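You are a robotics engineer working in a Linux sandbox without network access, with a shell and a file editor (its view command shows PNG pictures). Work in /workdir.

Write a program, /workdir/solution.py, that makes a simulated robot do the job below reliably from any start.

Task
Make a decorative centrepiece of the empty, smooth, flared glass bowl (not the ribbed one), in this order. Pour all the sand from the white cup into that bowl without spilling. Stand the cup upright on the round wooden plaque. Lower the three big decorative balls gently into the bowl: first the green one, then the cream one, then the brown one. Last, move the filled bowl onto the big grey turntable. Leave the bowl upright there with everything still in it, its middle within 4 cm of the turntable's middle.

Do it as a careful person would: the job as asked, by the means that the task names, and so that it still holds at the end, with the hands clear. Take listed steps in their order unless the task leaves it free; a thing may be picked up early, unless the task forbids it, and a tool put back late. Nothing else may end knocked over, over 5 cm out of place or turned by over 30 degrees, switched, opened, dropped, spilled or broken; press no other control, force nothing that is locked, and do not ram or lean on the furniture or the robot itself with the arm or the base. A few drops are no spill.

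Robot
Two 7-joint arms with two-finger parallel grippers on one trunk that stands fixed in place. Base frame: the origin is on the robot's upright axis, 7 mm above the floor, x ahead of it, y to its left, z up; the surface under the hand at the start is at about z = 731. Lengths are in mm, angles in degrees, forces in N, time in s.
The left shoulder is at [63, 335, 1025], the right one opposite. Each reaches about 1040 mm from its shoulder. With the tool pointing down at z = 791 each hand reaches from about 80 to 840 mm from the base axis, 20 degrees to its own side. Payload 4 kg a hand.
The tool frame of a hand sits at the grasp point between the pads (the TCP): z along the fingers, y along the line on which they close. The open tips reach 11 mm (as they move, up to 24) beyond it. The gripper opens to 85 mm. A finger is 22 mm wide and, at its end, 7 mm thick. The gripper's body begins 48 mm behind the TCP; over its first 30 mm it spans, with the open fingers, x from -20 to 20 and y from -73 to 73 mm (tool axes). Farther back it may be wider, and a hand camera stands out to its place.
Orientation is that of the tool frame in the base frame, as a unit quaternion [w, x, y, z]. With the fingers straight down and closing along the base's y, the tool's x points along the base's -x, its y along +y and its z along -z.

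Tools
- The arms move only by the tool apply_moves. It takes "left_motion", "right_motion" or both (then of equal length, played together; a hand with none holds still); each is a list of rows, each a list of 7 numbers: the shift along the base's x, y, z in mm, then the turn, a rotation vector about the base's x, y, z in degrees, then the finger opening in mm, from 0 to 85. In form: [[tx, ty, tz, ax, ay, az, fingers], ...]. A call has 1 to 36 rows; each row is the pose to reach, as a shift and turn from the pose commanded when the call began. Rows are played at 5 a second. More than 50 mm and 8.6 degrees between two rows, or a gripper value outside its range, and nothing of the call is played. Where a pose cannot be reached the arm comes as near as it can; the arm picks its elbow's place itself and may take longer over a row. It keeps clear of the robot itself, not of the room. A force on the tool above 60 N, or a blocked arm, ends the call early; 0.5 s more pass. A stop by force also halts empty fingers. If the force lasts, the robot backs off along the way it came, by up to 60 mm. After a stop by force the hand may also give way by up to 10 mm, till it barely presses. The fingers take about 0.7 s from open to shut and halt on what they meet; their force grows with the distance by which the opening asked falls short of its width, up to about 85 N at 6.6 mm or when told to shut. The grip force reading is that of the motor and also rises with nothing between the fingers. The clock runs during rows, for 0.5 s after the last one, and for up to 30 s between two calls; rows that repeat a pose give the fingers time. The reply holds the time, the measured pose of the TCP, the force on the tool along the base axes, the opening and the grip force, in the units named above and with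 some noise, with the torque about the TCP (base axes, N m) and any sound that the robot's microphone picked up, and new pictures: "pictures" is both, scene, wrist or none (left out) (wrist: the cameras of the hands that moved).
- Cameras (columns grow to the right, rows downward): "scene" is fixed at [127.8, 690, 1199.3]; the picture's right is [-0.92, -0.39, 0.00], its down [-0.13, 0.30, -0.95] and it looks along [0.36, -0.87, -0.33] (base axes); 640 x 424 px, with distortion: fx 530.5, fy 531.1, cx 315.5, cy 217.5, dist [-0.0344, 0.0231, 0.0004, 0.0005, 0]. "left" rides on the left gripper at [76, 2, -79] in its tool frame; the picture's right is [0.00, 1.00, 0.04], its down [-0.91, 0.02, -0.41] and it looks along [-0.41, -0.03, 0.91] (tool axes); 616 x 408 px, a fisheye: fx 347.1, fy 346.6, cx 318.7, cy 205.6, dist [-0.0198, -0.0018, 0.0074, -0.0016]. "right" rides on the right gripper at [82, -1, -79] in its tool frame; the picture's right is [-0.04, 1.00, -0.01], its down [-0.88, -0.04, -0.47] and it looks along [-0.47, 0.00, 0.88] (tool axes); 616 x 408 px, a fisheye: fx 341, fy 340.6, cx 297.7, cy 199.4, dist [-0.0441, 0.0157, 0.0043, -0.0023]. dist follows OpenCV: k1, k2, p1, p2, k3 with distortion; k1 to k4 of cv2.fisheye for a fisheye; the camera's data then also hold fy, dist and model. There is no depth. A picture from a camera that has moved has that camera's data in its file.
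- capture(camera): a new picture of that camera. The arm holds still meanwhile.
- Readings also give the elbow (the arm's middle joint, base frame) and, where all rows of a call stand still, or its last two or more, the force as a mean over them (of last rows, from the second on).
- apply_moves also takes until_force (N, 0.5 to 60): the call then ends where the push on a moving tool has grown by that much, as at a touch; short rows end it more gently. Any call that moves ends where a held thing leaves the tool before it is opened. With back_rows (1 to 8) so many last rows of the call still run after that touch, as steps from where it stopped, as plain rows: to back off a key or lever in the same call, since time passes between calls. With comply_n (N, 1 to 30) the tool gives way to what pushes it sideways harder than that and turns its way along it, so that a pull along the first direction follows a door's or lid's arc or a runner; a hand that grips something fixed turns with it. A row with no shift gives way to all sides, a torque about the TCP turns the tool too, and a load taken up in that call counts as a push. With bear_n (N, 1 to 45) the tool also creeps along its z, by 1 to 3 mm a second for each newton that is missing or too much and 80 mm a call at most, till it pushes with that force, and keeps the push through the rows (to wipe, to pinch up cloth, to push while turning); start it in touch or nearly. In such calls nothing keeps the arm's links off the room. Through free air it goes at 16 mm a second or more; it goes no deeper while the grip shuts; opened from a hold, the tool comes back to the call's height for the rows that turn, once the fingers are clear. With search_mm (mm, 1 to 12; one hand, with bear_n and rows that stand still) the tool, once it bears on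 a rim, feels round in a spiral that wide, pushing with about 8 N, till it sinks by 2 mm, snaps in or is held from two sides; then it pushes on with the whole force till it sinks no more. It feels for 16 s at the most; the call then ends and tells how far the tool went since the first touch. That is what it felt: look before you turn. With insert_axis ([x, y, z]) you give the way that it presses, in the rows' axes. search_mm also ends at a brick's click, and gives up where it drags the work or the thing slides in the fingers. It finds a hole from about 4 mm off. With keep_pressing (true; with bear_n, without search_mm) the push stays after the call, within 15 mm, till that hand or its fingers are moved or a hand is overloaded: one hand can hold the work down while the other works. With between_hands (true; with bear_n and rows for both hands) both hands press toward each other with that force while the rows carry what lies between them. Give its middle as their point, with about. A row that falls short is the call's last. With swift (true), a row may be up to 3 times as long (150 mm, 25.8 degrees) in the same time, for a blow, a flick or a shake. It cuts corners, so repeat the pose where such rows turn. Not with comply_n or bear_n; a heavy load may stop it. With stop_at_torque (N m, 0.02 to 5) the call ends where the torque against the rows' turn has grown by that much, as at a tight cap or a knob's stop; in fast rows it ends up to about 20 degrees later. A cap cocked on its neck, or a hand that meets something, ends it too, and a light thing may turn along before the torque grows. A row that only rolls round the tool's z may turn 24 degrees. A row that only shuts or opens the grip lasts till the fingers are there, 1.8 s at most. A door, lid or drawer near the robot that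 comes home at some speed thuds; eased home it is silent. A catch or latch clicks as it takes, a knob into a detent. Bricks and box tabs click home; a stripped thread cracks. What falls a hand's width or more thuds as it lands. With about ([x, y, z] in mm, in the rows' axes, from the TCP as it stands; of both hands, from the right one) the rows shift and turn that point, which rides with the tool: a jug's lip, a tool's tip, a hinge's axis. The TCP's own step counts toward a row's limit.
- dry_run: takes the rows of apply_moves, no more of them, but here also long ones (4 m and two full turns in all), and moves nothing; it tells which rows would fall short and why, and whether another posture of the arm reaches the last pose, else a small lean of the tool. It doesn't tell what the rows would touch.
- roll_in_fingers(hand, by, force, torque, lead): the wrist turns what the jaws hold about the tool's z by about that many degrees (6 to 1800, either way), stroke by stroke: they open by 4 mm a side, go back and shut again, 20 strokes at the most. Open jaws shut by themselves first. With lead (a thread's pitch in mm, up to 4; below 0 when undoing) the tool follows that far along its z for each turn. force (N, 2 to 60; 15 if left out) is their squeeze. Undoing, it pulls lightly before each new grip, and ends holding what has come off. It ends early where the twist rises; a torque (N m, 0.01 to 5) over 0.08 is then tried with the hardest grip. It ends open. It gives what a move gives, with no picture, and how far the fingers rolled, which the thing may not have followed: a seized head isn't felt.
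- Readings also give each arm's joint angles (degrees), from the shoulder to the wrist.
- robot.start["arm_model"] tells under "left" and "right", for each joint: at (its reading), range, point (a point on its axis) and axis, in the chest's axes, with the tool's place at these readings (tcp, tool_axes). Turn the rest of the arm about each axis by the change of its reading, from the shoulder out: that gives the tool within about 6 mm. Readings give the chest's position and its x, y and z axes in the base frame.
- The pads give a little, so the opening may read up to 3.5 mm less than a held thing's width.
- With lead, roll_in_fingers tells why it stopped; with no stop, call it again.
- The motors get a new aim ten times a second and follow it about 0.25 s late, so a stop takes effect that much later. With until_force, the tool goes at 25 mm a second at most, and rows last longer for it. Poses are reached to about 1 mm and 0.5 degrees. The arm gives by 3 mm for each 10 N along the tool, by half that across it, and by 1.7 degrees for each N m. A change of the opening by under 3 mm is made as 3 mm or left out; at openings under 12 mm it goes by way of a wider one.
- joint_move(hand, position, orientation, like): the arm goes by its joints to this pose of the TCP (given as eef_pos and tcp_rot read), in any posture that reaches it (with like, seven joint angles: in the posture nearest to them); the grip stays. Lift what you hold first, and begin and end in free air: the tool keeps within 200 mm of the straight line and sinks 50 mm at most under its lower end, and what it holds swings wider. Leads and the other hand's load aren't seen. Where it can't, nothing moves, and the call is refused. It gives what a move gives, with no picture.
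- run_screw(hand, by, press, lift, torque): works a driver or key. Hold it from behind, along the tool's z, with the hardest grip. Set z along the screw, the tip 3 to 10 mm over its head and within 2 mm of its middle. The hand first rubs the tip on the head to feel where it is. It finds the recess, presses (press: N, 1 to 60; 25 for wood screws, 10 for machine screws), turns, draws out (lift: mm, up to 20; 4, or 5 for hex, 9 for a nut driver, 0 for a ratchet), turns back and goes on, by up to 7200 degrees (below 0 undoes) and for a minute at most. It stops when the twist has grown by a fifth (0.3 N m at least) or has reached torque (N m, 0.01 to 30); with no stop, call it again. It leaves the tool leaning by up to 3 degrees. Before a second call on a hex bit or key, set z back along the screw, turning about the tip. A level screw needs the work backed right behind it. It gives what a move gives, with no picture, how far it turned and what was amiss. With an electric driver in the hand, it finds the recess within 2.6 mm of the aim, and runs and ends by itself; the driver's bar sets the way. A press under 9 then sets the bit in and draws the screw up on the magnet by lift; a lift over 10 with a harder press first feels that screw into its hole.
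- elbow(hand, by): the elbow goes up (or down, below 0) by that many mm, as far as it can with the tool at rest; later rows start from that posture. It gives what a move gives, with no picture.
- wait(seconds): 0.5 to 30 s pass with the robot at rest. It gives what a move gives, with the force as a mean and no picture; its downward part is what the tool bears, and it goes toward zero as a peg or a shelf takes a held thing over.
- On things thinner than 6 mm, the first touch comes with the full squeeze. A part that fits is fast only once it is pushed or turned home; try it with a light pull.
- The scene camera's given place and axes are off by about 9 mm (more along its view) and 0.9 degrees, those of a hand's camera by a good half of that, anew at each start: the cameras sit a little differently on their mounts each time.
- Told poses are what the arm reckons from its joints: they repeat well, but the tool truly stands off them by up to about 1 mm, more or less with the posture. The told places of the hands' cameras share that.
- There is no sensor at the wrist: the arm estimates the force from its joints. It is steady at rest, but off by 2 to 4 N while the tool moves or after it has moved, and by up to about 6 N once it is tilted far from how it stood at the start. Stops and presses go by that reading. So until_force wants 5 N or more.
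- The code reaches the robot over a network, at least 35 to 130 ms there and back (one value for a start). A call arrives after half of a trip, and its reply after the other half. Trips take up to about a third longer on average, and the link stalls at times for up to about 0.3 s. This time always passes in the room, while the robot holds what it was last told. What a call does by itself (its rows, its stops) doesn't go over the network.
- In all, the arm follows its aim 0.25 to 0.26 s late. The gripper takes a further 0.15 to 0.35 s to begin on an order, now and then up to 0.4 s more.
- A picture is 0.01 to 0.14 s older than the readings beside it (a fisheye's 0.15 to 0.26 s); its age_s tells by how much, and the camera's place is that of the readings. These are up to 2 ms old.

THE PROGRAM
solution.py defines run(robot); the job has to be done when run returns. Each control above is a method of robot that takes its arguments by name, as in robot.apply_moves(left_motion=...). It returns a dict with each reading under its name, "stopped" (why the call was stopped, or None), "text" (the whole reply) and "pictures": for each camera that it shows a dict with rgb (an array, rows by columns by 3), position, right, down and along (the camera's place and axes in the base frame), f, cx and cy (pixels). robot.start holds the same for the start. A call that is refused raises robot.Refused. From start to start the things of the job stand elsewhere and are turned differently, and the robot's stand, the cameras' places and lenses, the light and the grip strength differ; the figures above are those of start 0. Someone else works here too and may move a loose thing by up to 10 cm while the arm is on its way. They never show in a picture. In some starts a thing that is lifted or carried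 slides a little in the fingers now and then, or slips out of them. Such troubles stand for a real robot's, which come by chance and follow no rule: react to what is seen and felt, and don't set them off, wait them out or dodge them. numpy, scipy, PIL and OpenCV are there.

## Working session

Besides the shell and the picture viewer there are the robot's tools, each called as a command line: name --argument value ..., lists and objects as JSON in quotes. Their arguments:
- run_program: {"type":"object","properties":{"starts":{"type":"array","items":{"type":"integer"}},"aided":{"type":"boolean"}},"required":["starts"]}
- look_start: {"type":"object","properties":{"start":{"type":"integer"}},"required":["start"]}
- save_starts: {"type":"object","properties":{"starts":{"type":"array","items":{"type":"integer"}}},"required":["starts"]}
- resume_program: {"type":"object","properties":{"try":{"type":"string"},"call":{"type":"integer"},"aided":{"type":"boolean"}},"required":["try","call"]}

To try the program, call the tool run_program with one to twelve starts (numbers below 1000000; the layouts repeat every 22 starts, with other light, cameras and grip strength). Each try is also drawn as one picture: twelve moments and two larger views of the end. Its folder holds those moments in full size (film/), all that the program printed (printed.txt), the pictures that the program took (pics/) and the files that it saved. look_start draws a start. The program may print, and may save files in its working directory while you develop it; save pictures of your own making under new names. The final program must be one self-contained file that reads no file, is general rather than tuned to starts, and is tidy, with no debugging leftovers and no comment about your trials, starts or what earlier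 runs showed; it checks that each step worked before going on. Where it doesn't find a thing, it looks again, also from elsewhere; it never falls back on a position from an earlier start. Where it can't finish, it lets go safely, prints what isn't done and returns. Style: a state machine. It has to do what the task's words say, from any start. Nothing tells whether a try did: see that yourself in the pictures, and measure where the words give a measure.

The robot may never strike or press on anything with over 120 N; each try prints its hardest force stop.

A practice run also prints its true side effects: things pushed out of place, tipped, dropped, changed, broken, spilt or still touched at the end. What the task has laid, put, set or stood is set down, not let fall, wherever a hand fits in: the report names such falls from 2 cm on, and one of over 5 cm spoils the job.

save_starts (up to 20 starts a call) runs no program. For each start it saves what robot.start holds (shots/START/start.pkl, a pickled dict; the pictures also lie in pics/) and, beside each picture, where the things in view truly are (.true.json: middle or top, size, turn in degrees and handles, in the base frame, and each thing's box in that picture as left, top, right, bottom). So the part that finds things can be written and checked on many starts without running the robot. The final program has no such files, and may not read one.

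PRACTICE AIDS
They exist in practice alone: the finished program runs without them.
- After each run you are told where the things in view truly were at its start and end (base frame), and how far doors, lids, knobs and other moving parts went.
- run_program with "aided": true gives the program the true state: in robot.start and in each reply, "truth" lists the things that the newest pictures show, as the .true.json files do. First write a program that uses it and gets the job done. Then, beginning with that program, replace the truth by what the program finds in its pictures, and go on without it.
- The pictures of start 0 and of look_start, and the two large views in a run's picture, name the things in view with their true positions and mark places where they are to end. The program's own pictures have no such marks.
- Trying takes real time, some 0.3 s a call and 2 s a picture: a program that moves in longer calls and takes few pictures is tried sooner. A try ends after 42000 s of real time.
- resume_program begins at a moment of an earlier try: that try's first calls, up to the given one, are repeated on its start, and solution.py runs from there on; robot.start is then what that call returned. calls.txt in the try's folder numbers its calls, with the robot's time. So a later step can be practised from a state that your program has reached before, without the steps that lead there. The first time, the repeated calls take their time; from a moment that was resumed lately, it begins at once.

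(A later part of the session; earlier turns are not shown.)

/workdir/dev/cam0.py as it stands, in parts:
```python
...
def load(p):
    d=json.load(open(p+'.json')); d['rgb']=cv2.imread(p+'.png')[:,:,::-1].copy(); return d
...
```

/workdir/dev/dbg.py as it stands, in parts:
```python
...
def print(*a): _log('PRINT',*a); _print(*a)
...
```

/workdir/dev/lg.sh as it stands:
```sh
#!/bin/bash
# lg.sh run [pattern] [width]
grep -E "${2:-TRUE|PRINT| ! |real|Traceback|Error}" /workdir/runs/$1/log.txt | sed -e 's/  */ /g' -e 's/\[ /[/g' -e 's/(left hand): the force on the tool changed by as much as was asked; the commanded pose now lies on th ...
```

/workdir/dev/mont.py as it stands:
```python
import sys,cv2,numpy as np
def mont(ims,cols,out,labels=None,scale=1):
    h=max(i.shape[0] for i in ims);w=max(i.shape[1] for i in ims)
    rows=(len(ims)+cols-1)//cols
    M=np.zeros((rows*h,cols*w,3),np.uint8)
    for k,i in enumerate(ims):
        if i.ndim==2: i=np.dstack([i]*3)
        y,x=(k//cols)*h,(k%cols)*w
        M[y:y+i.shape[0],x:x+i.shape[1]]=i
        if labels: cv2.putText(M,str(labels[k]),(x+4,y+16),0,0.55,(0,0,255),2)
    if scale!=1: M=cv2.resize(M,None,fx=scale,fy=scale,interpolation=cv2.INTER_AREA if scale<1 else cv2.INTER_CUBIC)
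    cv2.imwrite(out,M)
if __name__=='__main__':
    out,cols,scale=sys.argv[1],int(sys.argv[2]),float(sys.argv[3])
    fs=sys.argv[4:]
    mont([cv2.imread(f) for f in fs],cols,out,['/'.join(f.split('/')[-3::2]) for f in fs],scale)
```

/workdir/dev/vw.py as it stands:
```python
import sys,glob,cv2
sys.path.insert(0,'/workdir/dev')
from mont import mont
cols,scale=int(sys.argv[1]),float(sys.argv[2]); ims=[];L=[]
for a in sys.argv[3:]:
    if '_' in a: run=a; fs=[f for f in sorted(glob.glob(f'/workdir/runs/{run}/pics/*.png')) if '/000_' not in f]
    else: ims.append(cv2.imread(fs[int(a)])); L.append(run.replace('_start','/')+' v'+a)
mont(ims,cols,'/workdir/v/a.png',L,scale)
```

run_program --starts '[1,2,3,4,17,20]' --aided true

```text
start 1: the program ran to its end; ended at 596 s after 328 calls; force stops 0; side effects: none; picture: runs/010_start1/film.png
truly, at the start (base frame, mm): sand cup middle [521.0, 453.0, 832.0], turned -45.0 degrees; flared bowl middle [798.0, 64.0, 836.0], turned -93.0 degrees; round wooden plaque middle [502.0, -293.0, 794.0], turned -35.0 degrees; decorative ball middle [552.0, 124.0, 823.0], turned -155.0 degrees; decorative ball middle [483.0, -4.0, 823.0], turned -79.0 degrees; decorative ball middle [505.0, -136.0, 823.0], turned -93.0 degrees; turntable top [768.0, -276.0, 815.0], turned -93.0 degrees
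truly, at the end (base frame, mm): sand cup middle [508.0, -293.0, 844.0], turned -60.0 degrees; flared bowl middle [812.0, 64.0, 836.0], turned -94.0 degrees; round wooden plaque middle [504.0, -295.0, 794.0], turned -35.0 degrees; decorative ball middle [806.0, 47.0, 836.0], turned -159.0 degrees; decorative ball middle [814.0, 103.0, 876.0], turned -137.0 degrees; decorative ball middle [855.0, 47.0, 886.0], turned -70.0 degrees; turntable top [768.0, -276.0, 815.0], turned 22.0 degrees
truly, parts that move: turntable plate turns from 0 (shut) to 360 (open) degrees: 0 at the start, -15.2 to 114.6 on the way, 114.6 at the end; outlet switch turns from -14 (shut) to 14 (open) degrees: 14 at the start, 14 to 14 on the way, 14 at the end; black can trigger turns from 0 (shut) to 17 (open) degrees: -0 at the start, -0 to -0 on the way, -0 at the end; loaded glue stick slides from 0 (shut) to 103 (open) mm: 30.8 at the start, 30.8 to 30.8 on the way, 30.8 at the end; wire stand turns from 0 (shut) to 60 (open) degrees: 0.4 at the start, 0.4 to 0.4 on the way, 0.4 at the end; glue gun trigger turns from 0 (shut) to 18 (open) degrees: -0 at the start, -0 to -0 on the way, -0 at the end
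SET_BOWL: the left hand fell short of its pose
SET_BOWL: the left hand fell short of its pose
RECOVER: the left hand fell short of its pose
SET_BOWL: the left hand fell short of its pose
RECOVER: the left hand fell short of its pose
Not done: move the bowl onto the turntable

start 2: the program ran to its end; ended at 96 s after 34 calls; force stops 0; side effects: none; picture: runs/010_start2/film.png
truly, at the start (base frame, mm): sand cup middle [425.0, 90.0, 788.0], turned 12.0 degrees; flared bowl middle [675.0, -70.0, 792.0], turned 178.0 degrees; round wooden plaque middle [495.0, -464.0, 752.0], turned -25.0 degrees; decorative ball middle [549.0, 77.0, 779.0], turned -20.0 degrees; decorative ball middle [459.0, -91.0, 779.0], turned -79.0 degrees; decorative ball middle [498.0, -245.0, 779.0], turned -5.0 degrees; turntable top [716.0, -337.0, 772.0], turned -94.0 degrees; black can trigger middle [790.0, -190.0, 941.0], turned to -0.0 degrees (shut 0.0, open 17.0); ribbed bowl middle [765.0, 190.0, 789.0], turned -94.0 degrees; black spray paint can middle [761.0, -182.0, 857.0], turned 165.0 degrees
truly, at the end (base frame, mm): sand cup middle [425.0, 90.0, 788.0], turned 12.0 degrees; flared bowl middle [675.0, -70.0, 792.0], turned 178.0 degrees; round wooden plaque middle [495.0, -464.0, 752.0], turned -25.0 degrees; decorative ball middle [549.0, 77.0, 779.0], turned -20.0 degrees; decorative ball middle [459.0, -91.0, 779.0], turned -79.0 degrees; decorative ball middle [498.0, -245.0, 779.0], turned -5.0 degrees; turntable top [716.0, -337.0, 772.0], turned -94.0 degrees; black spray paint can middle [761.0, -182.0, 857.0], turned 165.0 degrees; black can trigger middle [790.0, -190.0, 941.0], turned to -0.0 degrees (shut 0.0, open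 17.0)
truly, parts that move: black can trigger turns from 0 (shut) to 17 (open) degrees: -0 at the start, -0 to -0 on the way, -0 at the end; turntable plate turns from 0 (shut) to 360 (open) degrees: 0 at the start, 0 to 0 on the way, 0 at the end
~~~~~~~~~~^^
  File "solution.py", line 1592, in g
    r=f(self,*a,**k); after(self,r,*a,**k); return r
  File "solution.py", line 974, in measure
    thing.centre, thing.radius = self.search(thing, views, [self.table + thing.height], free)[1:]
                                 ~~~~~~~~~~~^^^^^^^^^^^^^^^^^^^^^^^^^^^^^^^^^^^^^^^^^^^^^^^^^
  File "solution.py", line 952, in search
    return Find(best.score, *thing.fit(near + same * views, best.centre, best.radius, free))
                                              ~~~~~^~~~~~~
TypeError: can't multiply sequence by non-int of type 'numpy.bool'

start 3: the program ran to its end; ended at 309 s after 150 calls; force stops 0; side effects: sand cup tipped; sand cup was dropped, not set down; picture: runs/010_start3/film.png
truly, at the start (base frame, mm): sand cup middle [290.0, 545.0, 852.0], turned -24.0 degrees; flared bowl middle [724.0, 153.0, 857.0], turned -84.0 degrees; round wooden plaque middle [429.0, -296.0, 814.0], turned -10.0 degrees; decorative ball middle [539.0, 233.0, 843.0], turned 111.0 degrees; decorative ball middle [416.0, 81.0, 843.0], turned -75.0 degrees; decorative ball middle [557.0, -143.0, 843.0], turned 161.0 degrees; turntable top [749.0, -197.0, 836.0], turned -84.0 degrees
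truly, at the end (base frame, mm): sand cup middle [462.0, -352.0, 854.0], turned 4.0 degrees; flared bowl middle [724.0, 153.0, 857.0], turned -84.0 degrees; round wooden plaque middle [429.0, -296.0, 814.0], turned -10.0 degrees; decorative ball middle [539.0, 233.0, 843.0], turned 111.0 degrees; decorative ball middle [416.0, 81.0, 843.0], turned -75.0 degrees; decorative ball middle [557.0, -143.0, 843.0], turned 161.0 degrees; turntable top [749.0, -197.0, 836.0], turned -84.0 degrees
truly, parts that move: turntable plate turns from 0 (shut) to 360 (open) degrees: 0 at the start, 0 to 0 on the way, 0 at the end; outlet switch turns from -14 (shut) to 14 (open) degrees: 14 at the start, 14 to 14 on the way, 14 at the end; black can trigger turns from 0 (shut) to 17 (open) degrees: -0 at the start, -0 to -0 on the way, -0 at the end; loaded glue stick slides from 0 (shut) to 106 (open) mm: 31.7 at the start, 31.7 to 31.7 on the way, 31.7 at the end; wire stand turns from 0 (shut) to 60 (open) degrees: 0.1 at the start, 0.1 to 0.1 on the way, 0.1 at the end; glue gun trigger turns from 0 (shut) to 18 (open) degrees: -0 at the start, -0 to -0 on the way, -0 at the end
STAND_CUP: stopped in row 20 (left hand): the held thing left the tool; the commanded pose is now the measured one
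GRIP_CUP: the white cup does not stay in its place
GRIP_CUP: there is no clear way to grip the cup
RECOVER: there is no place to look from
RECOVER: there is no place to look from
Not done: stand the cup on the plaque; lower the green ball into the bowl; lower the cream ball into the bowl; lower the brown ball into the bowl; move the bowl onto the turntable

start 4: the program ran to its end; ended at 534 s after 285 calls; force stops 0; side effects: none; picture: runs/010_start4/film.png
truly, at the start (base frame, mm): sand cup middle [423.0, 418.0, 845.0], turned -151.0 degrees; flared bowl middle [730.0, 113.0, 850.0], turned -86.0 degrees; round wooden plaque middle [404.0, -362.0, 807.0], turned -117.0 degrees; decorative ball middle [526.0, 156.0, 836.0], turned -10.0 degrees; decorative ball middle [421.0, 115.0, 836.0], turned 153.0 degrees; decorative ball middle [501.0, -176.0, 836.0], turned 38.0 degrees; turntable top [740.0, -237.0, 828.0], turned -86.0 degrees
truly, at the end (base frame, mm): sand cup middle [403.0, -360.0, 858.0], turned -168.0 degrees; flared bowl middle [739.0, -243.0, 878.0], turned -129.0 degrees; round wooden plaque middle [404.0, -362.0, 807.0], turned -117.0 degrees; decorative ball middle [726.0, -258.0, 880.0], turned -34.0 degrees; decorative ball middle [753.0, -205.0, 919.0], turned -136.0 degrees; decorative ball middle [777.0, -272.0, 929.0], turned 45.0 degrees; turntable top [740.0, -237.0, 828.0], turned -90.0 degrees
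truly, parts that move: turntable plate turns from 0 (shut) to 360 (open) degrees: 0 at the start, -3.7 to 0 on the way, -3.7 at the end; outlet switch turns from -14 (shut) to 14 (open) degrees: 14 at the start, 14 to 14 on the way, 14 at the end; black can trigger turns from 0 (shut) to 17 (open) degrees: -0 at the start, -0 to -0 on the way, -0 at the end; loaded glue stick slides from 0 (shut) to 105 (open) mm: 31.6 at the start, 31.6 to 31.6 on the way, 31.6 at the end; wire stand turns from 0 (shut) to 60 (open) degrees: 0.3 at the start, 0.3 to 0.3 on the way, 0.3 at the end; glue gun trigger turns from 0 (shut) to 18 (open) degrees: -0 at the start, -0 to -0 on the way, -0 at the end
The centrepiece is done; the bowl stands 6 mm from the turntable's middle.

start 17: the program ran to its end; ended at 97 s after 34 calls; force stops 0; side effects: none; picture: runs/010_start17/film.png
truly, at the start (base frame, mm): sand cup middle [473.0, 370.0, 748.0], turned -156.0 degrees; flared bowl middle [729.0, 4.0, 752.0], turned -95.0 degrees; round wooden plaque middle [519.0, -322.0, 714.0], turned -147.0 degrees; decorative ball middle [570.0, 25.0, 740.0], turned -22.0 degrees; decorative ball middle [443.0, -29.0, 740.0], turned -95.0 degrees; decorative ball middle [468.0, -152.0, 740.0], turned 94.0 degrees; turntable top [694.0, -302.0, 733.0], turned -95.0 degrees
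truly, at the end (base frame, mm): sand cup middle [473.0, 370.0, 748.0], turned -156.0 degrees; flared bowl middle [729.0, 4.0, 752.0], turned -95.0 degrees; round wooden plaque middle [519.0, -322.0, 714.0], turned -147.0 degrees; decorative ball middle [570.0, 25.0, 740.0], turned -22.0 degrees; decorative ball middle [443.0, -29.0, 740.0], turned -95.0 degrees; decorative ball middle [468.0, -152.0, 740.0], turned 94.0 degrees; turntable top [694.0, -302.0, 733.0], turned -95.0 degrees
truly, parts that move: black can trigger turns from 0 (shut) to 17 (open) degrees: -0 at the start, -0 to -0 on the way, -0 at the end; turntable plate turns from 0 (shut) to 360 (open) degrees: 0 at the start, 0 to 0 on the way, 0 at the end; outlet switch turns from -14 (shut) to 14 (open) degrees: 14 at the start, 14 to 14 on the way, 14 at the end
~~~~~~~~~~^^
  File "solution.py", line 1592, in g
    r=f(self,*a,**k); after(self,r,*a,**k); return r
  File "solution.py", line 974, in measure
    thing.centre, thing.radius = self.search(thing, views, [self.table + thing.height], free)[1:]
                                 ~~~~~~~~~~~^^^^^^^^^^^^^^^^^^^^^^^^^^^^^^^^^^^^^^^^^^^^^^^^^
  File "solution.py", line 952, in search
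    return Find(best.score, *thing.fit(near + same * views, best.centre, best.radius, free))
                                              ~~~~~^~~~~~~
TypeError: can't multiply sequence by non-int of type 'numpy.bool'

start 20: the program ran to its end; ended at 128 s after 52 calls; force stops 0; side effects: none; picture: runs/010_start20/film.png
truly, at the start (base frame, mm): sand cup middle [495.0, 259.0, 772.0], turned -111.0 degrees; flared bowl middle [700.0, -7.0, 776.0], turned 172.0 degrees; round wooden plaque middle [366.0, -404.0, 736.0], turned 110.0 degrees; decorative ball middle [533.0, 104.0, 763.0], turned -85.0 degrees; decorative ball middle [431.0, 83.0, 763.0], turned 95.0 degrees; decorative ball middle [458.0, -197.0, 763.0], turned -120.0 degrees; turntable top [681.0, -269.0, 757.0], turned -94.0 degrees
truly, at the end (base frame, mm): sand cup middle [495.0, 259.0, 772.0], turned -111.0 degrees; flared bowl middle [700.0, -7.0, 776.0], turned 172.0 degrees; round wooden plaque middle [366.0, -404.0, 736.0], turned 110.0 degrees; decorative ball middle [533.0, 104.0, 763.0], turned -85.0 degrees; decorative ball middle [431.0, 83.0, 763.0], turned 95.0 degrees; decorative ball middle [458.0, -197.0, 763.0], turned -120.0 degrees; turntable top [681.0, -269.0, 757.0], turned -94.0 degrees; black spray paint can middle [776.0, -102.0, 841.0], turned -179.0 degrees; black can trigger middle [806.0, -102.0, 925.0], turned to -0.0 degrees (shut 0.0, open 17.0); ribbed bowl middle [724.0, 254.0, 773.0], turned -94.0 degrees; turntable plate middle [681.0, -269.0, 752.0], turned to -0.0 degrees (shut 0.0, open 360.0); bag of wooden balls middle [733.0, 274.0, 747.0], its own corners [[666.0, 238.0, 744.0], [725.0, 199.0, 740.0], [793.0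, 300.0, 771.0], [733.0, 338.0, 775.0]], 86% lying open; sheet of paper middle [896.0, -88.0, 733.0], its own corners [[868.0, 32.0, 746.0], [774.0, -62.0, 731.0], [922.0, -210.0, 731.0], [1015.0, -117.0, 748.0]], 100% lying open; wire stand middle [899.0, -125.0, 746.0], turned to 0.0 degrees (shut 0.0, open 60.0); glue gun middle [916.0, -144.0, 760.0], turned -49.0 degrees; glue gun trigger middle [918.0, -146.0, 767.0], turned to -0.0 degrees (shut 0.0, open 18.0)
truly, parts that move: black can trigger turns from 0 (shut) to 17 (open) degrees: -0 at the start, -0 to -0 on the way, -0 at the end; turntable plate turns from 0 (shut) to 360 (open) degrees: -0 at the start, -0 to -0 on the way, -0 at the end; wire stand turns from 0 (shut) to 60 (open) degrees: 0 at the start, 0 to 0 on the way, 0 at the end; glue gun trigger turns from 0 (shut) to 18 (open) degrees: -0 at the start, -0 to -0 on the way, -0 at the end
~~~~~~~~~~^^
  File "solution.py", line 1592, in g
    r=f(self,*a,**k); after(self,r,*a,**k); return r
  File "solution.py", line 974, in measure
    thing.centre, thing.radius = self.search(thing, views, [self.table + thing.height], free)[1:]
                                 ~~~~~~~~~~~^^^^^^^^^^^^^^^^^^^^^^^^^^^^^^^^^^^^^^^^^^^^^^^^^
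  File "solution.py", line 952, in search
    return Find(best.score, *thing.fit(near + same * views, best.centre, best.radius, free))
                                              ~~~~~^~~~~~~
TypeError: can't multiply sequence by non-int of type 'numpy.bool'
```

```bash
cd /workdir; for s in 1 3 4; do echo "== $s"; dev/lg.sh 010_start$s "" 230; done; for s in 2 17 20; do echo "== $s"; dev/lg.sh 010_start$s find 150; done
```

```text
== 1
[52 127s] TRUE slid white cup apply_moves [-7.6 50.1 4.1]
[55 135s] TRUE slid white cup apply_moves [-57.7 1.8 13.6]
[57 141s] TRUE slid white cup apply_moves [-30.9 -15.5 -1.9]
[59 149s] TRUE slid white cup apply_moves [107.3 -10.1 -17.9]
[60 151s] TRUE slid white cup apply_moves [-10.4 -26. 2.7]
[68 160s] TRUE slid white cup apply_moves [-8.9 49.8 3. ]
[71 167s] TRUE slid white cup apply_moves [-56.5 1.3 13.4]
[73 174s] TRUE slid white cup apply_moves [-31.4 -14.8 -1.2]
[75 182s] TRUE slid white cup apply_moves [109.3 -10.6 -17.2]
[76 184s] TRUE slid white cup apply_moves [-8.5 -26.1 1.8]
[89 200s] TRUE slid white cup apply_moves [0.4 -0.1 -2.7]
[95 207s] ! apply_moves ["stopped in row 11 touch"] [500.6, -285.8, 863.6] [2.1, 0.8, 0.5] 72.2
[95 207s] TRUE slid white cup apply_moves [-0.4 0.6 2.7]
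[122 247s] TRUE moved small wooden ball capture [796. 285. 798.] by 11
[127 257s] TRUE slid green ball apply_moves [7.5 4.8 1.5]
[128 259s] TRUE moved decorative ball apply_moves [801. 44. 840.] by 15
[157 298s] TRUE slid cream ball apply_moves [-0.7 4.2 4.5]
[157 298s] TRUE moved decorative ball apply_moves [798. 45. 839.] by 3
[158 301s] TRUE moved decorative ball apply_moves [812. 101. 877.] by 6
[180 335s] TRUE slid brown ball apply_moves [-4.2 -1. -1.5]
[186 343s] TRUE moved decorative ball apply_moves [795. 46. 836.] by 4
[187 344s] TRUE slid brown ball apply_moves [3.9 -3.6 4.3]
[209 377s] TRUE moved flared bowl apply_moves [801. 64. 839.] by 4
[209 377s] TRUE moved decorative ball apply_moves [807. 103. 879.] by 6
[209 377s] TRUE moved decorative ball apply_moves [840. 43. 895.] by 6
[210 380s] TRUE moved decorative ball apply_moves [797. 46. 859.] by 19
[210 380s] TRUE moved decorative ball apply_moves [807. 103. 898.] by 17
[210 380s] TRUE moved decorative ball apply_moves [839. 43. 915.] by 8
[213 383s] TRUE slid flared bowl apply_moves [3.2 7.1 -3.4]
[213 383s] TRUE moved decorative ball apply_moves [792. 45. 876.] by 18
[213 383s] TRUE moved decorative ball apply_moves [803. 103. 913.] by 16
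[213 383s] TRUE moved decorative ball apply_moves [841. 46. 926.] by 12
[214 388s] TRUE slid flared bowl apply_moves [-1.1 2.3 6.5]
[214 388s] TRUE moved decorative ball apply_moves [756. -294. 866.] by 297
[214 388s] TRUE moved decorative ball apply_moves [787. -245. 904.] by 69
[214 388s] TRUE moved decorative ball apply_moves [802. -313. 915.] by 70
[219 394s] TRUE moved decorative ball apply_moves [790. -246. 904.] by 3
[219 394s] PRINT SET_BOWL: the left hand fell short of its pose
[220 396s] TRUE moved decorative ball wait [758. -297. 865.] by 4
[221 401s] TRUE slid flared bowl apply_moves [-3.7 -6.1 1.2]
[221 401s] TRUE moved decorative ball apply_moves [798. 46. 880.] by 7
[221 401s] TRUE moved decorative ball apply_moves [810. 101. 921.] by 11
[221 401s] TRUE moved decorative ball apply_moves [842. 41. 935.] by 10
[222 402s] TRUE moved decorative ball apply_moves [809. 103. 902.] by 4
[223 406s] ! apply_moves ["stopped in row 14 touch"] [716.7, 93.4, 874.8] [1.5, -1.6, -4.0] 3.9
[223 406s] TRUE slid flared bowl apply_moves [0.3 -3.5 -0.6]
[224 408s] TRUE slid flared bowl apply_moves [-2.2 11.2 10. ]
[224 408s] TRUE moved decorative ball apply_moves [801. 48. 837.] by 5
[224 408s] TRUE moved decorative ball apply_moves [812. 104. 876.] by 3
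[224 408s] TRUE moved decorative ball apply_moves [848. 46. 887.] by 10
[261 467s] TRUE moved flared bowl apply_moves [807. 65. 839.] by 3
[261 467s] TRUE moved decorative ball apply_moves [847. 50. 892.] by 6
[262 470s] TRUE moved decorative ball apply_moves [802. 47. 859.] by 5
[262 470s] TRUE moved decorative ball apply_moves [847. 50. 912.] by 11
[265 473s] TRUE slid flared bowl apply_moves [2.9 7.1 -2.8]
[265 473s] TRUE moved decorative ball apply_moves [804. 104. 919.] by 6
[265 473s] TRUE moved decorative ball apply_moves [848. 51. 927.] by 9
[266 479s] TRUE moved decorative ball apply_moves [749. -288. 867.] by 9
[266 479s] TRUE moved decorative ball apply_moves [776. -237. 905.] by 14
[266 479s] TRUE moved decorative ball apply_moves [799. -302. 913.] by 12
[266 479s] PRINT SET_BOWL: the left hand fell short of its pose
[268 486s] TRUE slid flared bowl apply_moves [-2.4 -6.7 2.4]
[268 486s] TRUE moved decorative ball apply_moves [803. 44. 892.] by 13
[268 486s] TRUE moved decorative ball apply_moves [809. 102. 931.] by 10
[268 486s] TRUE moved decorative ball apply_moves [849. 47. 945.] by 14
[268 486s] PRINT RECOVER: the left hand fell short of its pose
[270 488s] TRUE moved decorative ball apply_moves [801. 47. 890.] by 4
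[270 488s] TRUE moved decorative ball apply_moves [807. 105. 929.] by 4
[270 488s] TRUE moved decorative ball apply_moves [847. 50. 943.] by 4
[271 490s] TRUE moved decorative ball apply_moves [802. 48. 865.] by 6
[271 490s] TRUE moved decorative ball apply_moves [807. 106. 904.] by 4
[271 490s] TRUE moved decorative ball apply_moves [847. 50. 918.] by 6
[273 495s] TRUE slid flared bowl apply_moves [-0.2 9. 9.5]
[273 495s] TRUE moved decorative ball apply_moves [805. 47. 836.] by 4
[273 495s] TRUE moved decorative ball apply_moves [854. 47. 886.] by 6
[311 555s] TRUE moved decorative ball apply_moves [851. 49. 891.] by 4
[312 558s] TRUE moved decorative ball apply_moves [806. 45. 857.] by 5
[312 558s] TRUE moved decorative ball apply_moves [811. 103. 896.] by 4
[312 558s] TRUE moved decorative ball apply_moves [851. 48. 911.] by 5
[315 561s] TRUE slid flared bowl apply_moves [1. 7.8 -1.4]
[315 561s] TRUE moved decorative ball apply_moves [801. 46. 882.] by 4
[315 561s] TRUE moved decorative ball apply_moves [809. 104. 921.] by 3
[315 561s] TRUE moved decorative ball apply_moves [852. 49. 929.] by 5
[316 567s] TRUE moved decorative ball apply_moves [749. -288. 874.] by 7
[316 567s] TRUE moved decorative ball apply_moves [777. -237. 913.] by 8
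[316 567s] TRUE moved decorative ball apply_moves [798. -303. 921.] by 8
[317 568s] PRINT SET_BOWL: the left hand fell short of its pose
[319 574s] TRUE slid flared bowl apply_moves [-1.3 -7.8 1.2]
[319 574s] TRUE moved decorative ball apply_moves [807. 45. 898.] by 7
[319 574s] TRUE moved decorative ball apply_moves [813. 102. 937.] by 7
[319 574s] TRUE moved decorative ball apply_moves [852. 47. 951.] by 7
[319 574s] PRINT RECOVER: the left hand fell short of its pose
[321 577s] TRUE moved decorative ball apply_moves [804. 47. 898.] by 4
[321 577s] TRUE moved decorative ball apply_moves [810. 104. 937.] by 4
[322 579s] TRUE slid flared bowl apply_moves [-0.1 2.4 1.4]
[322 579s] TRUE moved decorative ball apply_moves [806. 47. 864.] by 4
[322 579s] TRUE moved decorative ball apply_moves [812. 105. 903.] by 4
[322 579s] TRUE moved decorative ball apply_moves [852. 50. 916.] by 5
[323 583s] ! apply_moves ["stopped in row 14 touch"] [726.3, 94.3, 873.9] [3.1, 0.6, -3.7] 4.3
[323 583s] TRUE moved decorative ball apply_moves [804. 47. 839.] by 3
[324 584s] TRUE slid flared bowl apply_moves [-0.4 6.3 7.6]
[324 584s] TRUE moved decorative ball apply_moves [815. 103. 876.] by 3
[328 596s] PRINT Not done: move the bowl onto the turntable
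[328 596s] real 1295 cpu 38
== 3
[54 132s] TRUE slid white cup apply_moves [-9.7 54.6 1.8]
[57 140s] TRUE slid white cup apply_moves [-67.1 3.4 13.7]
[59 147s] TRUE slid white cup apply_moves [-26.9 -24.1 0.4]
[61 155s] TRUE slid white cup apply_moves [111.7 -6.9 -18. ]
[62 157s] TRUE slid white cup apply_moves [-7.7 -26.7 1. ]
[70 169s] ! apply_moves ['heard: thud', 'stopped in row 20 (left hand): the held thing left the tool; the commanded pose is now the measured one'] [427.2, -289.9, 996.8] [0.4, 2.4, -0.6] 68.7
[70 169s] TRUE slid white cup apply_moves [-62.5 6.9 115.5]
[70 169s] PRINT STAND_CUP: stopped in row 20 (left hand): the held thing left the tool; the commanded pose is now the measured one
[71 172s] TRUE slid white cup wait [-2.2 -6.8 -2. ]
[101 214s] PRINT GRIP_CUP: the white cup does not stay in its place
[144 295s] PRINT GRIP_CUP: there is no clear way to grip the cup
[146 298s] PRINT RECOVER: there is no place to look from
[148 302s] PRINT RECOVER: there is no place to look from
[150 309s] PRINT Not done: stand the cup on the plaque; lower the green ball into the bowl; lower the cream ball into the bowl; lower the brown ball into the bowl; move the bowl onto the turntable
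[150 309s] real 413 cpu 28
== 4
[52 130s] TRUE slid white cup apply_moves [-7.2 53.6 2.8]
[55 138s] TRUE slid white cup apply_moves [-60.3 -2.8 15.2]
[57 144s] TRUE slid white cup apply_moves [-32.3 -15.3 -2.6]
[59 153s] TRUE slid white cup apply_moves [111.8 -6.9 -18.6]
[60 155s] TRUE slid white cup apply_moves [-11.7 -27.9 2.8]
[68 163s] TRUE slid white cup apply_moves [-8.4 54.2 3.7]
[71 171s] TRUE slid white cup apply_moves [-59.3 -4.2 14.8]
[73 177s] TRUE slid white cup apply_moves [-31.5 -14.7 -1.9]
[75 186s] TRUE slid white cup apply_moves [110.3 -7.3 -19.7]
[76 188s] TRUE slid white cup apply_moves [-10.8 -27.6 3.7]
[84 196s] TRUE slid white cup apply_moves [-7.9 52.9 2.8]
[87 204s] TRUE slid white cup apply_moves [-61.1 -3.2 14.6]
[89 210s] TRUE slid white cup apply_moves [-31.1 -15.2 -1.1]
[91 218s] TRUE slid white cup apply_moves [111.6 -7.1 -19.5]
[92 220s] TRUE slid white cup apply_moves [-11. -28. 2.]
[100 229s] TRUE slid white cup apply_moves [-8.8 54.1 4.2]
[103 237s] TRUE slid white cup apply_moves [-59.9 -4.2 14.2]
[105 243s] TRUE slid white cup apply_moves [-32. -14.9 -1.5]
[107 251s] TRUE slid white cup apply_moves [111.5 -6.8 -19.2]
[108 253s] TRUE slid white cup apply_moves [-10.4 -27.7 2.6]
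[116 262s] TRUE slid white cup apply_moves [-9.1 53.4 4. ]
[119 270s] TRUE slid white cup apply_moves [-60.5 -4.2 13.7]
[121 276s] TRUE slid white cup apply_moves [-25.5 -14.7 -4. ]
[123 284s] TRUE slid white cup apply_moves [112.3 -6.4 -18.5]
[124 286s] TRUE slid white cup apply_moves [-8.9 -28.8 0.4]
[143 311s] ! apply_moves ["stopped in row 11 touch"] [400.5, -353.3, 874.0] [0.4, -0.2, 0.1] 73.2
[170 350s] TRUE moved small wooden ball capture [701. 337. 810.] by 11
[174 358s] TRUE moved flared bowl apply_moves [729. 117. 850.] by 4
[175 360s] TRUE slid green ball apply_moves [8.1 4. -1.7]
[176 362s] TRUE moved decorative ball apply_moves [733. 96. 856.] by 11
[200 395s] TRUE moved small wooden ball capture [707. 329. 810.] by 10
[205 403s] TRUE slid cream ball apply_moves [-1.1 -3.7 3.9]
[205 403s] TRUE moved decorative ball apply_moves [727. 96. 855.] by 6
[206 405s] TRUE moved decorative ball apply_moves [716. 155. 892.] by 43
[234 447s] TRUE moved decorative ball apply_moves [732. 97. 853.] by 3
[235 448s] TRUE slid brown ball apply_moves [-1.1 -4.1 2.5]
[235 448s] TRUE moved decorative ball apply_moves [713. 154. 892.] by 3
[236 450s] TRUE moved decorative ball apply_moves [776. 122. 902.] by 5
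[257 482s] TRUE moved flared bowl apply_moves [731. 117. 854.] by 4
[257 482s] TRUE moved decorative ball apply_moves [712. 155. 895.] by 3
[257 482s] TRUE moved decorative ball apply_moves [775. 123. 909.] by 7
[258 484s] TRUE moved decorative ball apply_moves [732. 97. 874.] by 18
[258 484s] TRUE moved decorative ball apply_moves [712. 154. 912.] by 17
[258 484s] TRUE moved decorative ball apply_moves [774. 123. 927.] by 11
[261 488s] TRUE slid flared bowl apply_moves [3.1 4.5 -1. ]
[261 488s] TRUE moved decorative ball apply_moves [731. 94. 895.] by 20
[261 488s] TRUE moved decorative ball apply_moves [709. 153. 931.] by 19
[261 488s] TRUE moved decorative ball apply_moves [774. 125. 943.] by 16
[262 493s] TRUE moved decorative ball apply_moves [729. -257. 896.] by 245
[262 493s] TRUE moved decorative ball apply_moves [752. -200. 932.] by 71
[262 493s] TRUE moved decorative ball apply_moves [782. -264. 943.] by 71
[263 494s] TRUE moved decorative ball apply_moves [727. -260. 896.] by 4
[263 494s] TRUE moved decorative ball apply_moves [750. -203. 932.] by 4
[263 494s] TRUE moved decorative ball apply_moves [780. -267. 943.] by 4
[266 497s] TRUE moved decorative ball apply_moves [726. -257. 892.] by 5
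[266 497s] TRUE moved decorative ball apply_moves [749. -200. 928.] by 5
[266 497s] TRUE moved decorative ball apply_moves [779. -264. 939.] by 5
[267 499s] ! apply_moves ["stopped in row 9 touch"] [668.9, -188.3, 919.1] [-0.1, -1.6, -5.2] 4.3
[267 499s] TRUE moved decorative ball apply_moves [728. -259. 883.] by 9
[267 499s] TRUE moved decorative ball apply_moves [751. -201. 919.] by 9
[267 499s] TRUE moved decorative ball apply_moves [780. -265. 932.] by 7
[268 502s] TRUE slid flared bowl apply_moves [-0.7 2.7 5.5]
[268 502s] TRUE moved decorative ball apply_moves [726. -258. 880.] by 4
[268 502s] TRUE moved decorative ball apply_moves [753. -205. 919.] by 4
[268 502s] TRUE moved decorative ball apply_moves [777. -272. 929.] by 8
[285 534s] PRINT The centrepiece is done; the bowl stands 6 mm from the turntable's middle.
[285 534s] real 932 cpu 36
== 2
[28 66s] find green ball v [0, 1, 2, 3, 4, 5, 6, 7, 8] 0.79@0 0.63@10 0.47@18 [550.4 77.7 776.7] r 33.0 err [1.4 0.7 -2.3]
[28 66s] find brown ball v [0, 1, 2, 3, 4, 5, 6, 7, 8] 0.84@0 0.84@0 0.75@12 [499.1 -244.1 778.5] r 32.6 err [1.1 0.9 -0.5]
[28 66s] find ribbed bowl v [0, 1, 2, 3, 4, 5, 6, 7, 8] 0.62@0 0.39@271 0.31@13 0.31@17 [765.9 191.2 829.9] r 104.3 
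[28 66s] find flared bowl v [0, 1, 2, 3, 4, 5, 6, 7, 8] 0.72@0 [676.3 -69.8 837.5] r 86.7 err [1.3 0.2 -0.5]
[28 66s] find turntable v [0, 1, 2, 3, 4, 5, 6, 7, 8] 0.55@0 0.35@19 0.30@21 0.27@260 [715.7 -335.7 767.7] r 115.1 err [-0.3 1.3 -4.3]
[28 66s] find wooden plaque v [0, 1, 2, 3, 4, 5, 6, 7, 8] 0.72@0 0.46@16 0.33@216 [497. -460.8 750. ] r 60.3 err [2. 3.2 -2. ]
[28 66s] find white cup v [0, 1, 2, 3, 4, 5, 6, 7, 8] 0.65@0 [426.7 89.6 828.9] r 35.5 err [1.7 -0.4 -0.1]
[28 66s] find cream ball v [0, 1, 2, 3, 4, 5, 6, 7, 8] 0.33@0 0.14@620 [460. -91.5 778.5] r 32.7 err [1. -0.5 -0.5]
[34 96s] find cream ball v [9, 10] 0.47@0 0.25@186 [459.8 -92. 778.9] r 32.9 err [0.8 -1. -0.1]
== 17
[28 66s] find green ball v [0, 1, 2, 3, 4, 5, 6, 7, 8] 0.85@0 0.51@17 [570.3 25.2 740.1] r 31.1 err [0.3 0.2 0.1]
[28 66s] find brown ball v [0, 1, 2, 3, 4, 5, 6, 7, 8] 0.83@0 0.83@0 0.83@0 [467.8 -151.7 740.8] r 31.0 err [-0.2 0.3 0.8]
[28 66s] find ribbed bowl v [0, 1, 2, 3, 4, 5, 6, 7, 8] 0.59@0 0.40@486 0.33@15 0.31@200 [743.3 200.3 790.3] r 99.2 
[28 66s] find flared bowl v [0, 1, 2, 3, 4, 5, 6, 7, 8] 0.66@0 0.26@672 0.26@13 0.22@22 [729.3 4.4 797.2] r 82.6 err [0.3 0.4 1.2]
[28 66s] find turntable v [0, 1, 2, 3, 4, 5, 6, 7, 8] 0.73@0 0.51@11 0.41@20 0.36@248 [693.3 -301.4 731.4] r 110.3 err [-0.7 0.6 -1.6]
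[28 66s] find wooden plaque v [0, 1, 2, 3, 4, 5, 6, 7, 8] 0.75@0 0.40@294 0.38@278 [519.8 -321.1 713.1] r 56.7 err [0.8 0.9 -0.9]
[28 66s] find white cup v [0, 1, 2, 3, 4, 5, 6, 7, 8] 0.59@0 [473.3 370.7 788.6] r 33.3 err [0.3 0.7 0.6]
[28 66s] find cream ball v [0, 1, 2, 3, 4, 5, 6, 7, 8] 0.26@0 0.22@512 0.19@537 0.15@703 [443.2 -28.9 740.9] r 31.2 err [0.2 0.1 0.9]
[34 97s] find cream ball v [9, 10] 0.28@0 0.25@181 0.22@203 0.13@162 [442.9 -28.6 741.2] r 31.2 err [-0.1 0.4 1.2]
== 20
[28 65s] find green ball v [0, 1, 2, 3, 4, 5, 6, 7, 8] 0.80@0 0.44@21 0.40@17 [533. 103.6 762.8] r 32.6 err [-0. -0.4 -0.2]
[28 65s] find brown ball v [0, 1, 2, 3, 4, 5, 6, 7, 8] 0.84@0 0.84@2 0.84@2 [457. -197.6 761.2] r 32.3 err [-1. -0.6 -1.8]
[28 65s] find ribbed bowl v [0, 1, 2, 3, 4, 5, 6, 7, 8] 0.64@0 0.61@526 0.34@268 0.25@65 [677.2 -267.8 760.5] r 116.2 
[28 65s] find flared bowl v [0, 1, 2, 3, 4, 5, 6, 7, 8] 0.60@0 0.34@269 0.33@250 0.24@243 [700. -7. 821.4] r 85.8 err [0. -0. -0.6]
[28 65s] find turntable v [0, 1, 2, 3, 4, 5, 6, 7, 8] 0.30@0 0.27@396 0.26@417 0.25@423 [887.9 -402.2 751.9] r 114.0 err [206.9 -133.2 -5.1]
[34 93s] find turntable v [9, 10] 0.22@0 0.22@226 0.22@220 0.17@125 [477.8 154.8 752.7] r 114.8 err [-203.2 423.8 -4.3]
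[40 103s] find turntable v [11, 12] 0.25@0 0.22@340 0.20@15 0.17@123 [452.6 430.2 751.4] r 114.7 err [-228.4 699.2 -5.6]
[46 114s] find turntable v [13, 14] 0.21@0 0.21@109 0.21@84 0.17@281 [478.6 -405. 751.5] r 114.4 err [-202.4 -136. -5.5]
[52 128s] find turntable v [15, 16] 0.40@0 0.39@44 0.38@41 0.22@51 [750.7 -1.5 751.7] r 114.7 err [69.7 267.5 -5.3]
```

```bash
cd /workdir; cat > dev/rp.py <<'EOF'
import sys,pickle
d=pickle.load(open(f'/workdir/runs/{sys.argv[1]}/views.pkl','rb'))['replies']; ns=eval(sys.argv[2]); what=sys.argv[3]
for r in d:
    if r['n'] in ns and r['name']!='capture':
        print(r['n'],r['name'][:5],r['clock'],r['left_eef_pos'],'F',r['left_ft_force'],'op',r['left_opening'],r['left_gripper_force'],*([[round(x) for x in r['left_joint angles']]] if len(sys.argv)>4 else []),*[(str([int(x) for x in t.get('centre',t.get('top'))]),t.get('tilt')) for t in r.get('truth',[]) if t['name']==what],sep=' ')
EOF
python3 dev/rp.py 010_start3 '[41,42,43,49,62,63,65,67,68,70,71]' 'sand cup' | tr -d "',"; dev/lg.sh 010_start3 'held|sand v|closed' 150; for s in 1 4; do dev/lg.sh 010_start$s 'sand v' 150; done; python3 dev/rp.py 010_start1 '[209,210,213,214,215,216,218,219,220]' 'flared bowl' q| tr -d "',"; dev/lg.sh 010_start1 'held flared|sight turn|plan carry' 150|head -5
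```

```text
41 apply 111.2 [285.2 548.9 876.0] F [-1.5 4.4 2.1] op 74.5 22.3 ([289 544 852] 0)
42 apply 113.0 [285.9 548.7 899.8] F [0.3 3.1 -3.2] op 74.5 21.1 ([290 544 876] 0)
43 wait 114.0 [286.1 548.4 899.7] F [0.3 3.1 -3.3] op 74.5 21.1 ([290 544 876] 0)
49 apply 126.4 [723.7 152.6 997.3] F [1.5 2.0 -2.5] op 74.5 22.4 ([729 150 975] 0)
62 apply 156.7 [723.2 153.9 997.0] F [0.8 3.1 -0.6] op 74.5 20.5 ([728 151 974] 0)
63 wait 157.8 [723.3 154.0 997.2] F [0.8 3.1 -0.6] op 74.5 20.8 ([728 151 974] 0)
65 wait 159.2 [723.3 154.0 997.1] F [0.7 3.1 -0.6] op 74.5 20.7 ([728 151 974] 0)
67 joint 163.5 [723.3 154.0 997.2] F [1.1 3.0 -0.3] op 74.5 21.0 ([728 151 974] 0)
68 wait 164.6 [723.3 153.9 997.1] F [1.3 2.8 -0.3] op 74.5 20.3 ([728 151 974] 0)
70 apply 169.4 [427.2 -289.9 996.8] F [0.4 2.4 -0.6] op 68.7 0.0 ([458 -358 856] 93)
71 wait 171.6 [427.2 -289.8 996.8] F [0.5 2.5 -0.5] op 68.7 0.1 ([462 -352 854] 85)
[41 111s] closed white cup 73.5 69.47093488838429 74.5 22.3 q [-89.1 43.3 -0.9 119.6 131.9 -70.3 -15.2]
[44 114s] held white cup v 12 0.83 d [-0.7 1.5 -1.5] tilt 2.9 err [-0.7 0.1 -0.5] op 74.5 21.1
[51 128s] held white cup v 14 0.71 d [-0.3 1.1 -1.5] tilt 2.4 err [0.2 0.3 -1.4] op 74.5 22.2
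[64 158s] held white cup v 17 0.70 d [-0.4 1. -0.9] tilt 2.0 err [0.6 0.5 -1.1] op 74.5 20.8
[64 158s] sand v 17 0.000
[66 159s] sand v 18 1.000
[70 169s] ! apply_moves ['heard: thud', 'stopped in row 20 (left hand): the held thing left the tool; the commanded pose is now the measured one'] [42
[70 169s] PRINT STAND_CUP: stopped in row 20 (left hand): the held thing left the tool; the commanded pose is now the measured one
[62 152s] sand v 17 0.031
[78 185s] sand v 21 0.017
[80 186s] sand v 22 0.998
[62 156s] sand v 17 0.041
[78 189s] sand v 21 0.046
[94 222s] sand v 25 0.041
[110 254s] sand v 29 0.048
[126 287s] sand v 33 0.022
[128 289s] sand v 34 0.979
209 apply 377.1 [717.0 93.5 873.7] F [1.1 -0.9 -2.2] op 4.3 87.1 [20 42 0 97 5 -1 85] ([801 64 839] 4)
210 apply 379.7 [716.7 93.7 891.2] F [2.1 -1.9 -6.8] op 4.3 87.0 [20 40 0 97 5 -1 85] ([801 64 859] 5)
213 apply 383.1 [713.5 87.6 917.7] F [2.3 -0.6 -8.6] op 4.3 86.7 [21 38 1 89 0 16 84] ([794 63 875] 3)
214 apply 388.1 [697.3 -227.0 910.2] F [1.7 0.6 -5.3] op 3.9 86.4 [41 58 -1 47 3 37 83] ([766 -279 865] 2)
215 apply 389.1 [696.5 -225.7 912.2] F [1.5 0.0 -6.9] op 3.9 86.4 [41 59 -2 46 3 39 84] ([765 -278 865] 3)
216 wait 390.2 [697.1 -225.6 911.8] F [1.9 -0.9 -6.4] op 3.9 86.6 [40 59 -2 46 3 39 84] ([766 -278 865] 2)
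218 apply 391.9 [698.0 -227.2 910.8] F [3.1 0.8 -7.3] op 3.9 86.3 [41 59 -2 46 3 38 83] ([767 -279 865] 2)
219 apply 394.3 [700.0 -227.6 909.7] F [1.4 -1.0 -6.5] op 3.9 86.3 [40 59 -2 47 3 37 84] ([769 -280 865] 2)
220 wait 396.4 [699.5 -228.3 908.9] F [0.9 -0.5 -6.9] op 3.9 86.5 [40 59 -2 48 3 36 84] ([769 -281 864] 2)
[197 357s] sight turntable 0.82 moved 2.1 err [-1. -1. -4.5]
[212 381s] held flared bowl v 58 0.41 d [-1.5 -3.9 -3.9] tilt 7.7 err [-5.9 2.3 -7.5] truetilt 5 op 4.3 87.1
[212 381s] plan carry the bowl to the turntable margin 44 clear 30 qend [40. 59. -4. 46. 5. 39. 82.] 0.0s
[217 390s] held flared bowl v 59 0.45 d [0.5 -0.3 0.5] tilt 1.9 err [1.1 1.6 0.9] truetilt 2 op 3.9 86.6
[217 390s] sight turntable 0.30 moved 0.6 err [-0.4 -0.9 -4.5]
```

```bash
cd /workdir; python3 - <<'EOF'
import pickle
d=pickle.load(open('runs/010_start1/views.pkl','rb'))['replies']
for r in d:
    if r['n'] in (219,): print(r['text'][:700]); print([k for k in r])
    if r['n'] in (210,213,214,215,218,219,220,265,266,267,268): print(r['n'],r['left_eef_pos'],r['left_tcp_rot'],r['left_wrist_torque'],r['left_elbow'],r['left_ft_force'])
EOF
sed -n '213,219p' runs/010_start1/calls.txt; python3 dev/vw.py 4 0.62 010_start1 17 58 59 010_start4 17 010_start3 20 21 22 23 010_start17 9 10 010_start20 2 6
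```

```text
210 [716.7, 93.7, 891.2] [0.213, -0.533, 0.76, -0.303] [0.43, 0.99, -0.18] [317.0, 244.0, 1347.0] [2.1, -1.9, -6.8]
213 [713.5, 87.6, 917.7] [0.17, -0.579, 0.753, -0.264] [0.42, 0.81, -0.28] [304.9, 241.0, 1354.8] [2.3, -0.6, -8.6]
214 [697.3, -227.0, 910.2] [0.12, -0.434, 0.844, -0.291] [0.15, 0.47, -0.39] [335.0, 99.8, 1243.8] [1.7, 0.6, -5.3]
215 [696.5, -225.7, 912.2] [0.118, -0.431, 0.848, -0.285] [0.5, 0.73, -0.18] [336.8, 100.0, 1243.0] [1.5, 0.0, -6.9]
218 [698.0, -227.2, 910.8] [0.117, -0.435, 0.845, -0.29] [0.23, 0.87, -0.41] [336.8, 100.0, 1243.0] [3.1, 0.8, -7.3]
clock: 394.3
left_eef_pos: [700.0, -227.6, 909.7]
left_tcp_rot: [0.12, -0.43, 0.845, -0.294]
left_ft_force: [1.4, -1.0, -6.5]
left_wrist_torque: [0.45, 0.74, -0.07]
left_opening: 3.9
left_gripper_force: 86.3
left_joint angles: [40.3, 58.8, -2.0, 47.0, 2.7, 37.1, 83.6]
left_elbow: [338.2, 100.9, 1243.1]
right_eef_pos: [280.2, -640.2, 1152.1]
right_tcp_rot: [0.018, 0.887, -0.459, 0.038]
right_ft_force: [-1.4, -1.1, -0.1]
right_wrist_torque: [0.34, 0.04, -0.02]
right_opening: 85.0
right_gripper_force: 0.0
right_joint angles: [-51.9, 5.4, 3.5, 81.5, -0.5, 88.3, 0.6]
right_elbow: [80.0, -365.0, 1443.9]
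left joints allow a turn about the tool's z of: [110.0, -280.0]
chest position: [-0.0, 0.1, 102
['n', 'name', 'stopped', 'text', 'clock', 'left_eef_pos', 'left_tcp_rot', 'left_ft_force', 'left_wrist_torque', 'left_opening', 'left_gripper_force', 'left_joint angles', 'left_elbow', 'right_eef_pos', 'right_tcp_rot', 'right_ft_force', 'right_wrist_torque', 'right_opening', 'right_gripper_force', 'right_joint angles', 'right_elbow', "left joints allow a turn about the tool's z of", 'chest position', 'chest axes', 'truth']
219 [700.0, -227.6, 909.7] [0.12, -0.43, 0.845, -0.294] [0.45, 0.74, -0.07] [338.2, 100.9, 1243.1] [1.4, -1.0, -6.5]
220 [699.5, -228.3, 908.9] [0.121, -0.429, 0.844, -0.297] [0.05, 0.42, -0.12] [336.9, 101.1, 1243.1] [0.9, -0.5, -6.9]
265 [721.4, 90.9, 924.4] [0.169, -0.568, 0.764, -0.255] [0.16, 0.84, -0.2] [310.1, 249.0, 1353.2] [1.6, 0.6, -9.0]
266 [694.5, -220.9, 910.8] [0.119, -0.426, 0.852, -0.279] [0.38, 0.76, -0.13] [337.0, 102.8, 1246.1] [0.1, 0.9, -6.4]
267 [695.1, -220.6, 910.8] [0.119, -0.426, 0.853, -0.278] [0.27, 0.71, -0.12] [337.0, 103.2, 1245.0] [1.3, 1.2, -6.9]
268 [725.6, 92.2, 925.8] [0.207, -0.535, 0.763, -0.297] [0.31, 0.98, -0.08] [306.9, 255.2, 1357.1] [2.0, -0.9, -8.1]
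213 383.1 s apply_moves
214 388.1 s apply_moves
215 389.1 s apply_moves
216 390.2 s wait
217 390.3 s capture
218 391.9 s apply_moves
219 394.3 s apply_moves
```

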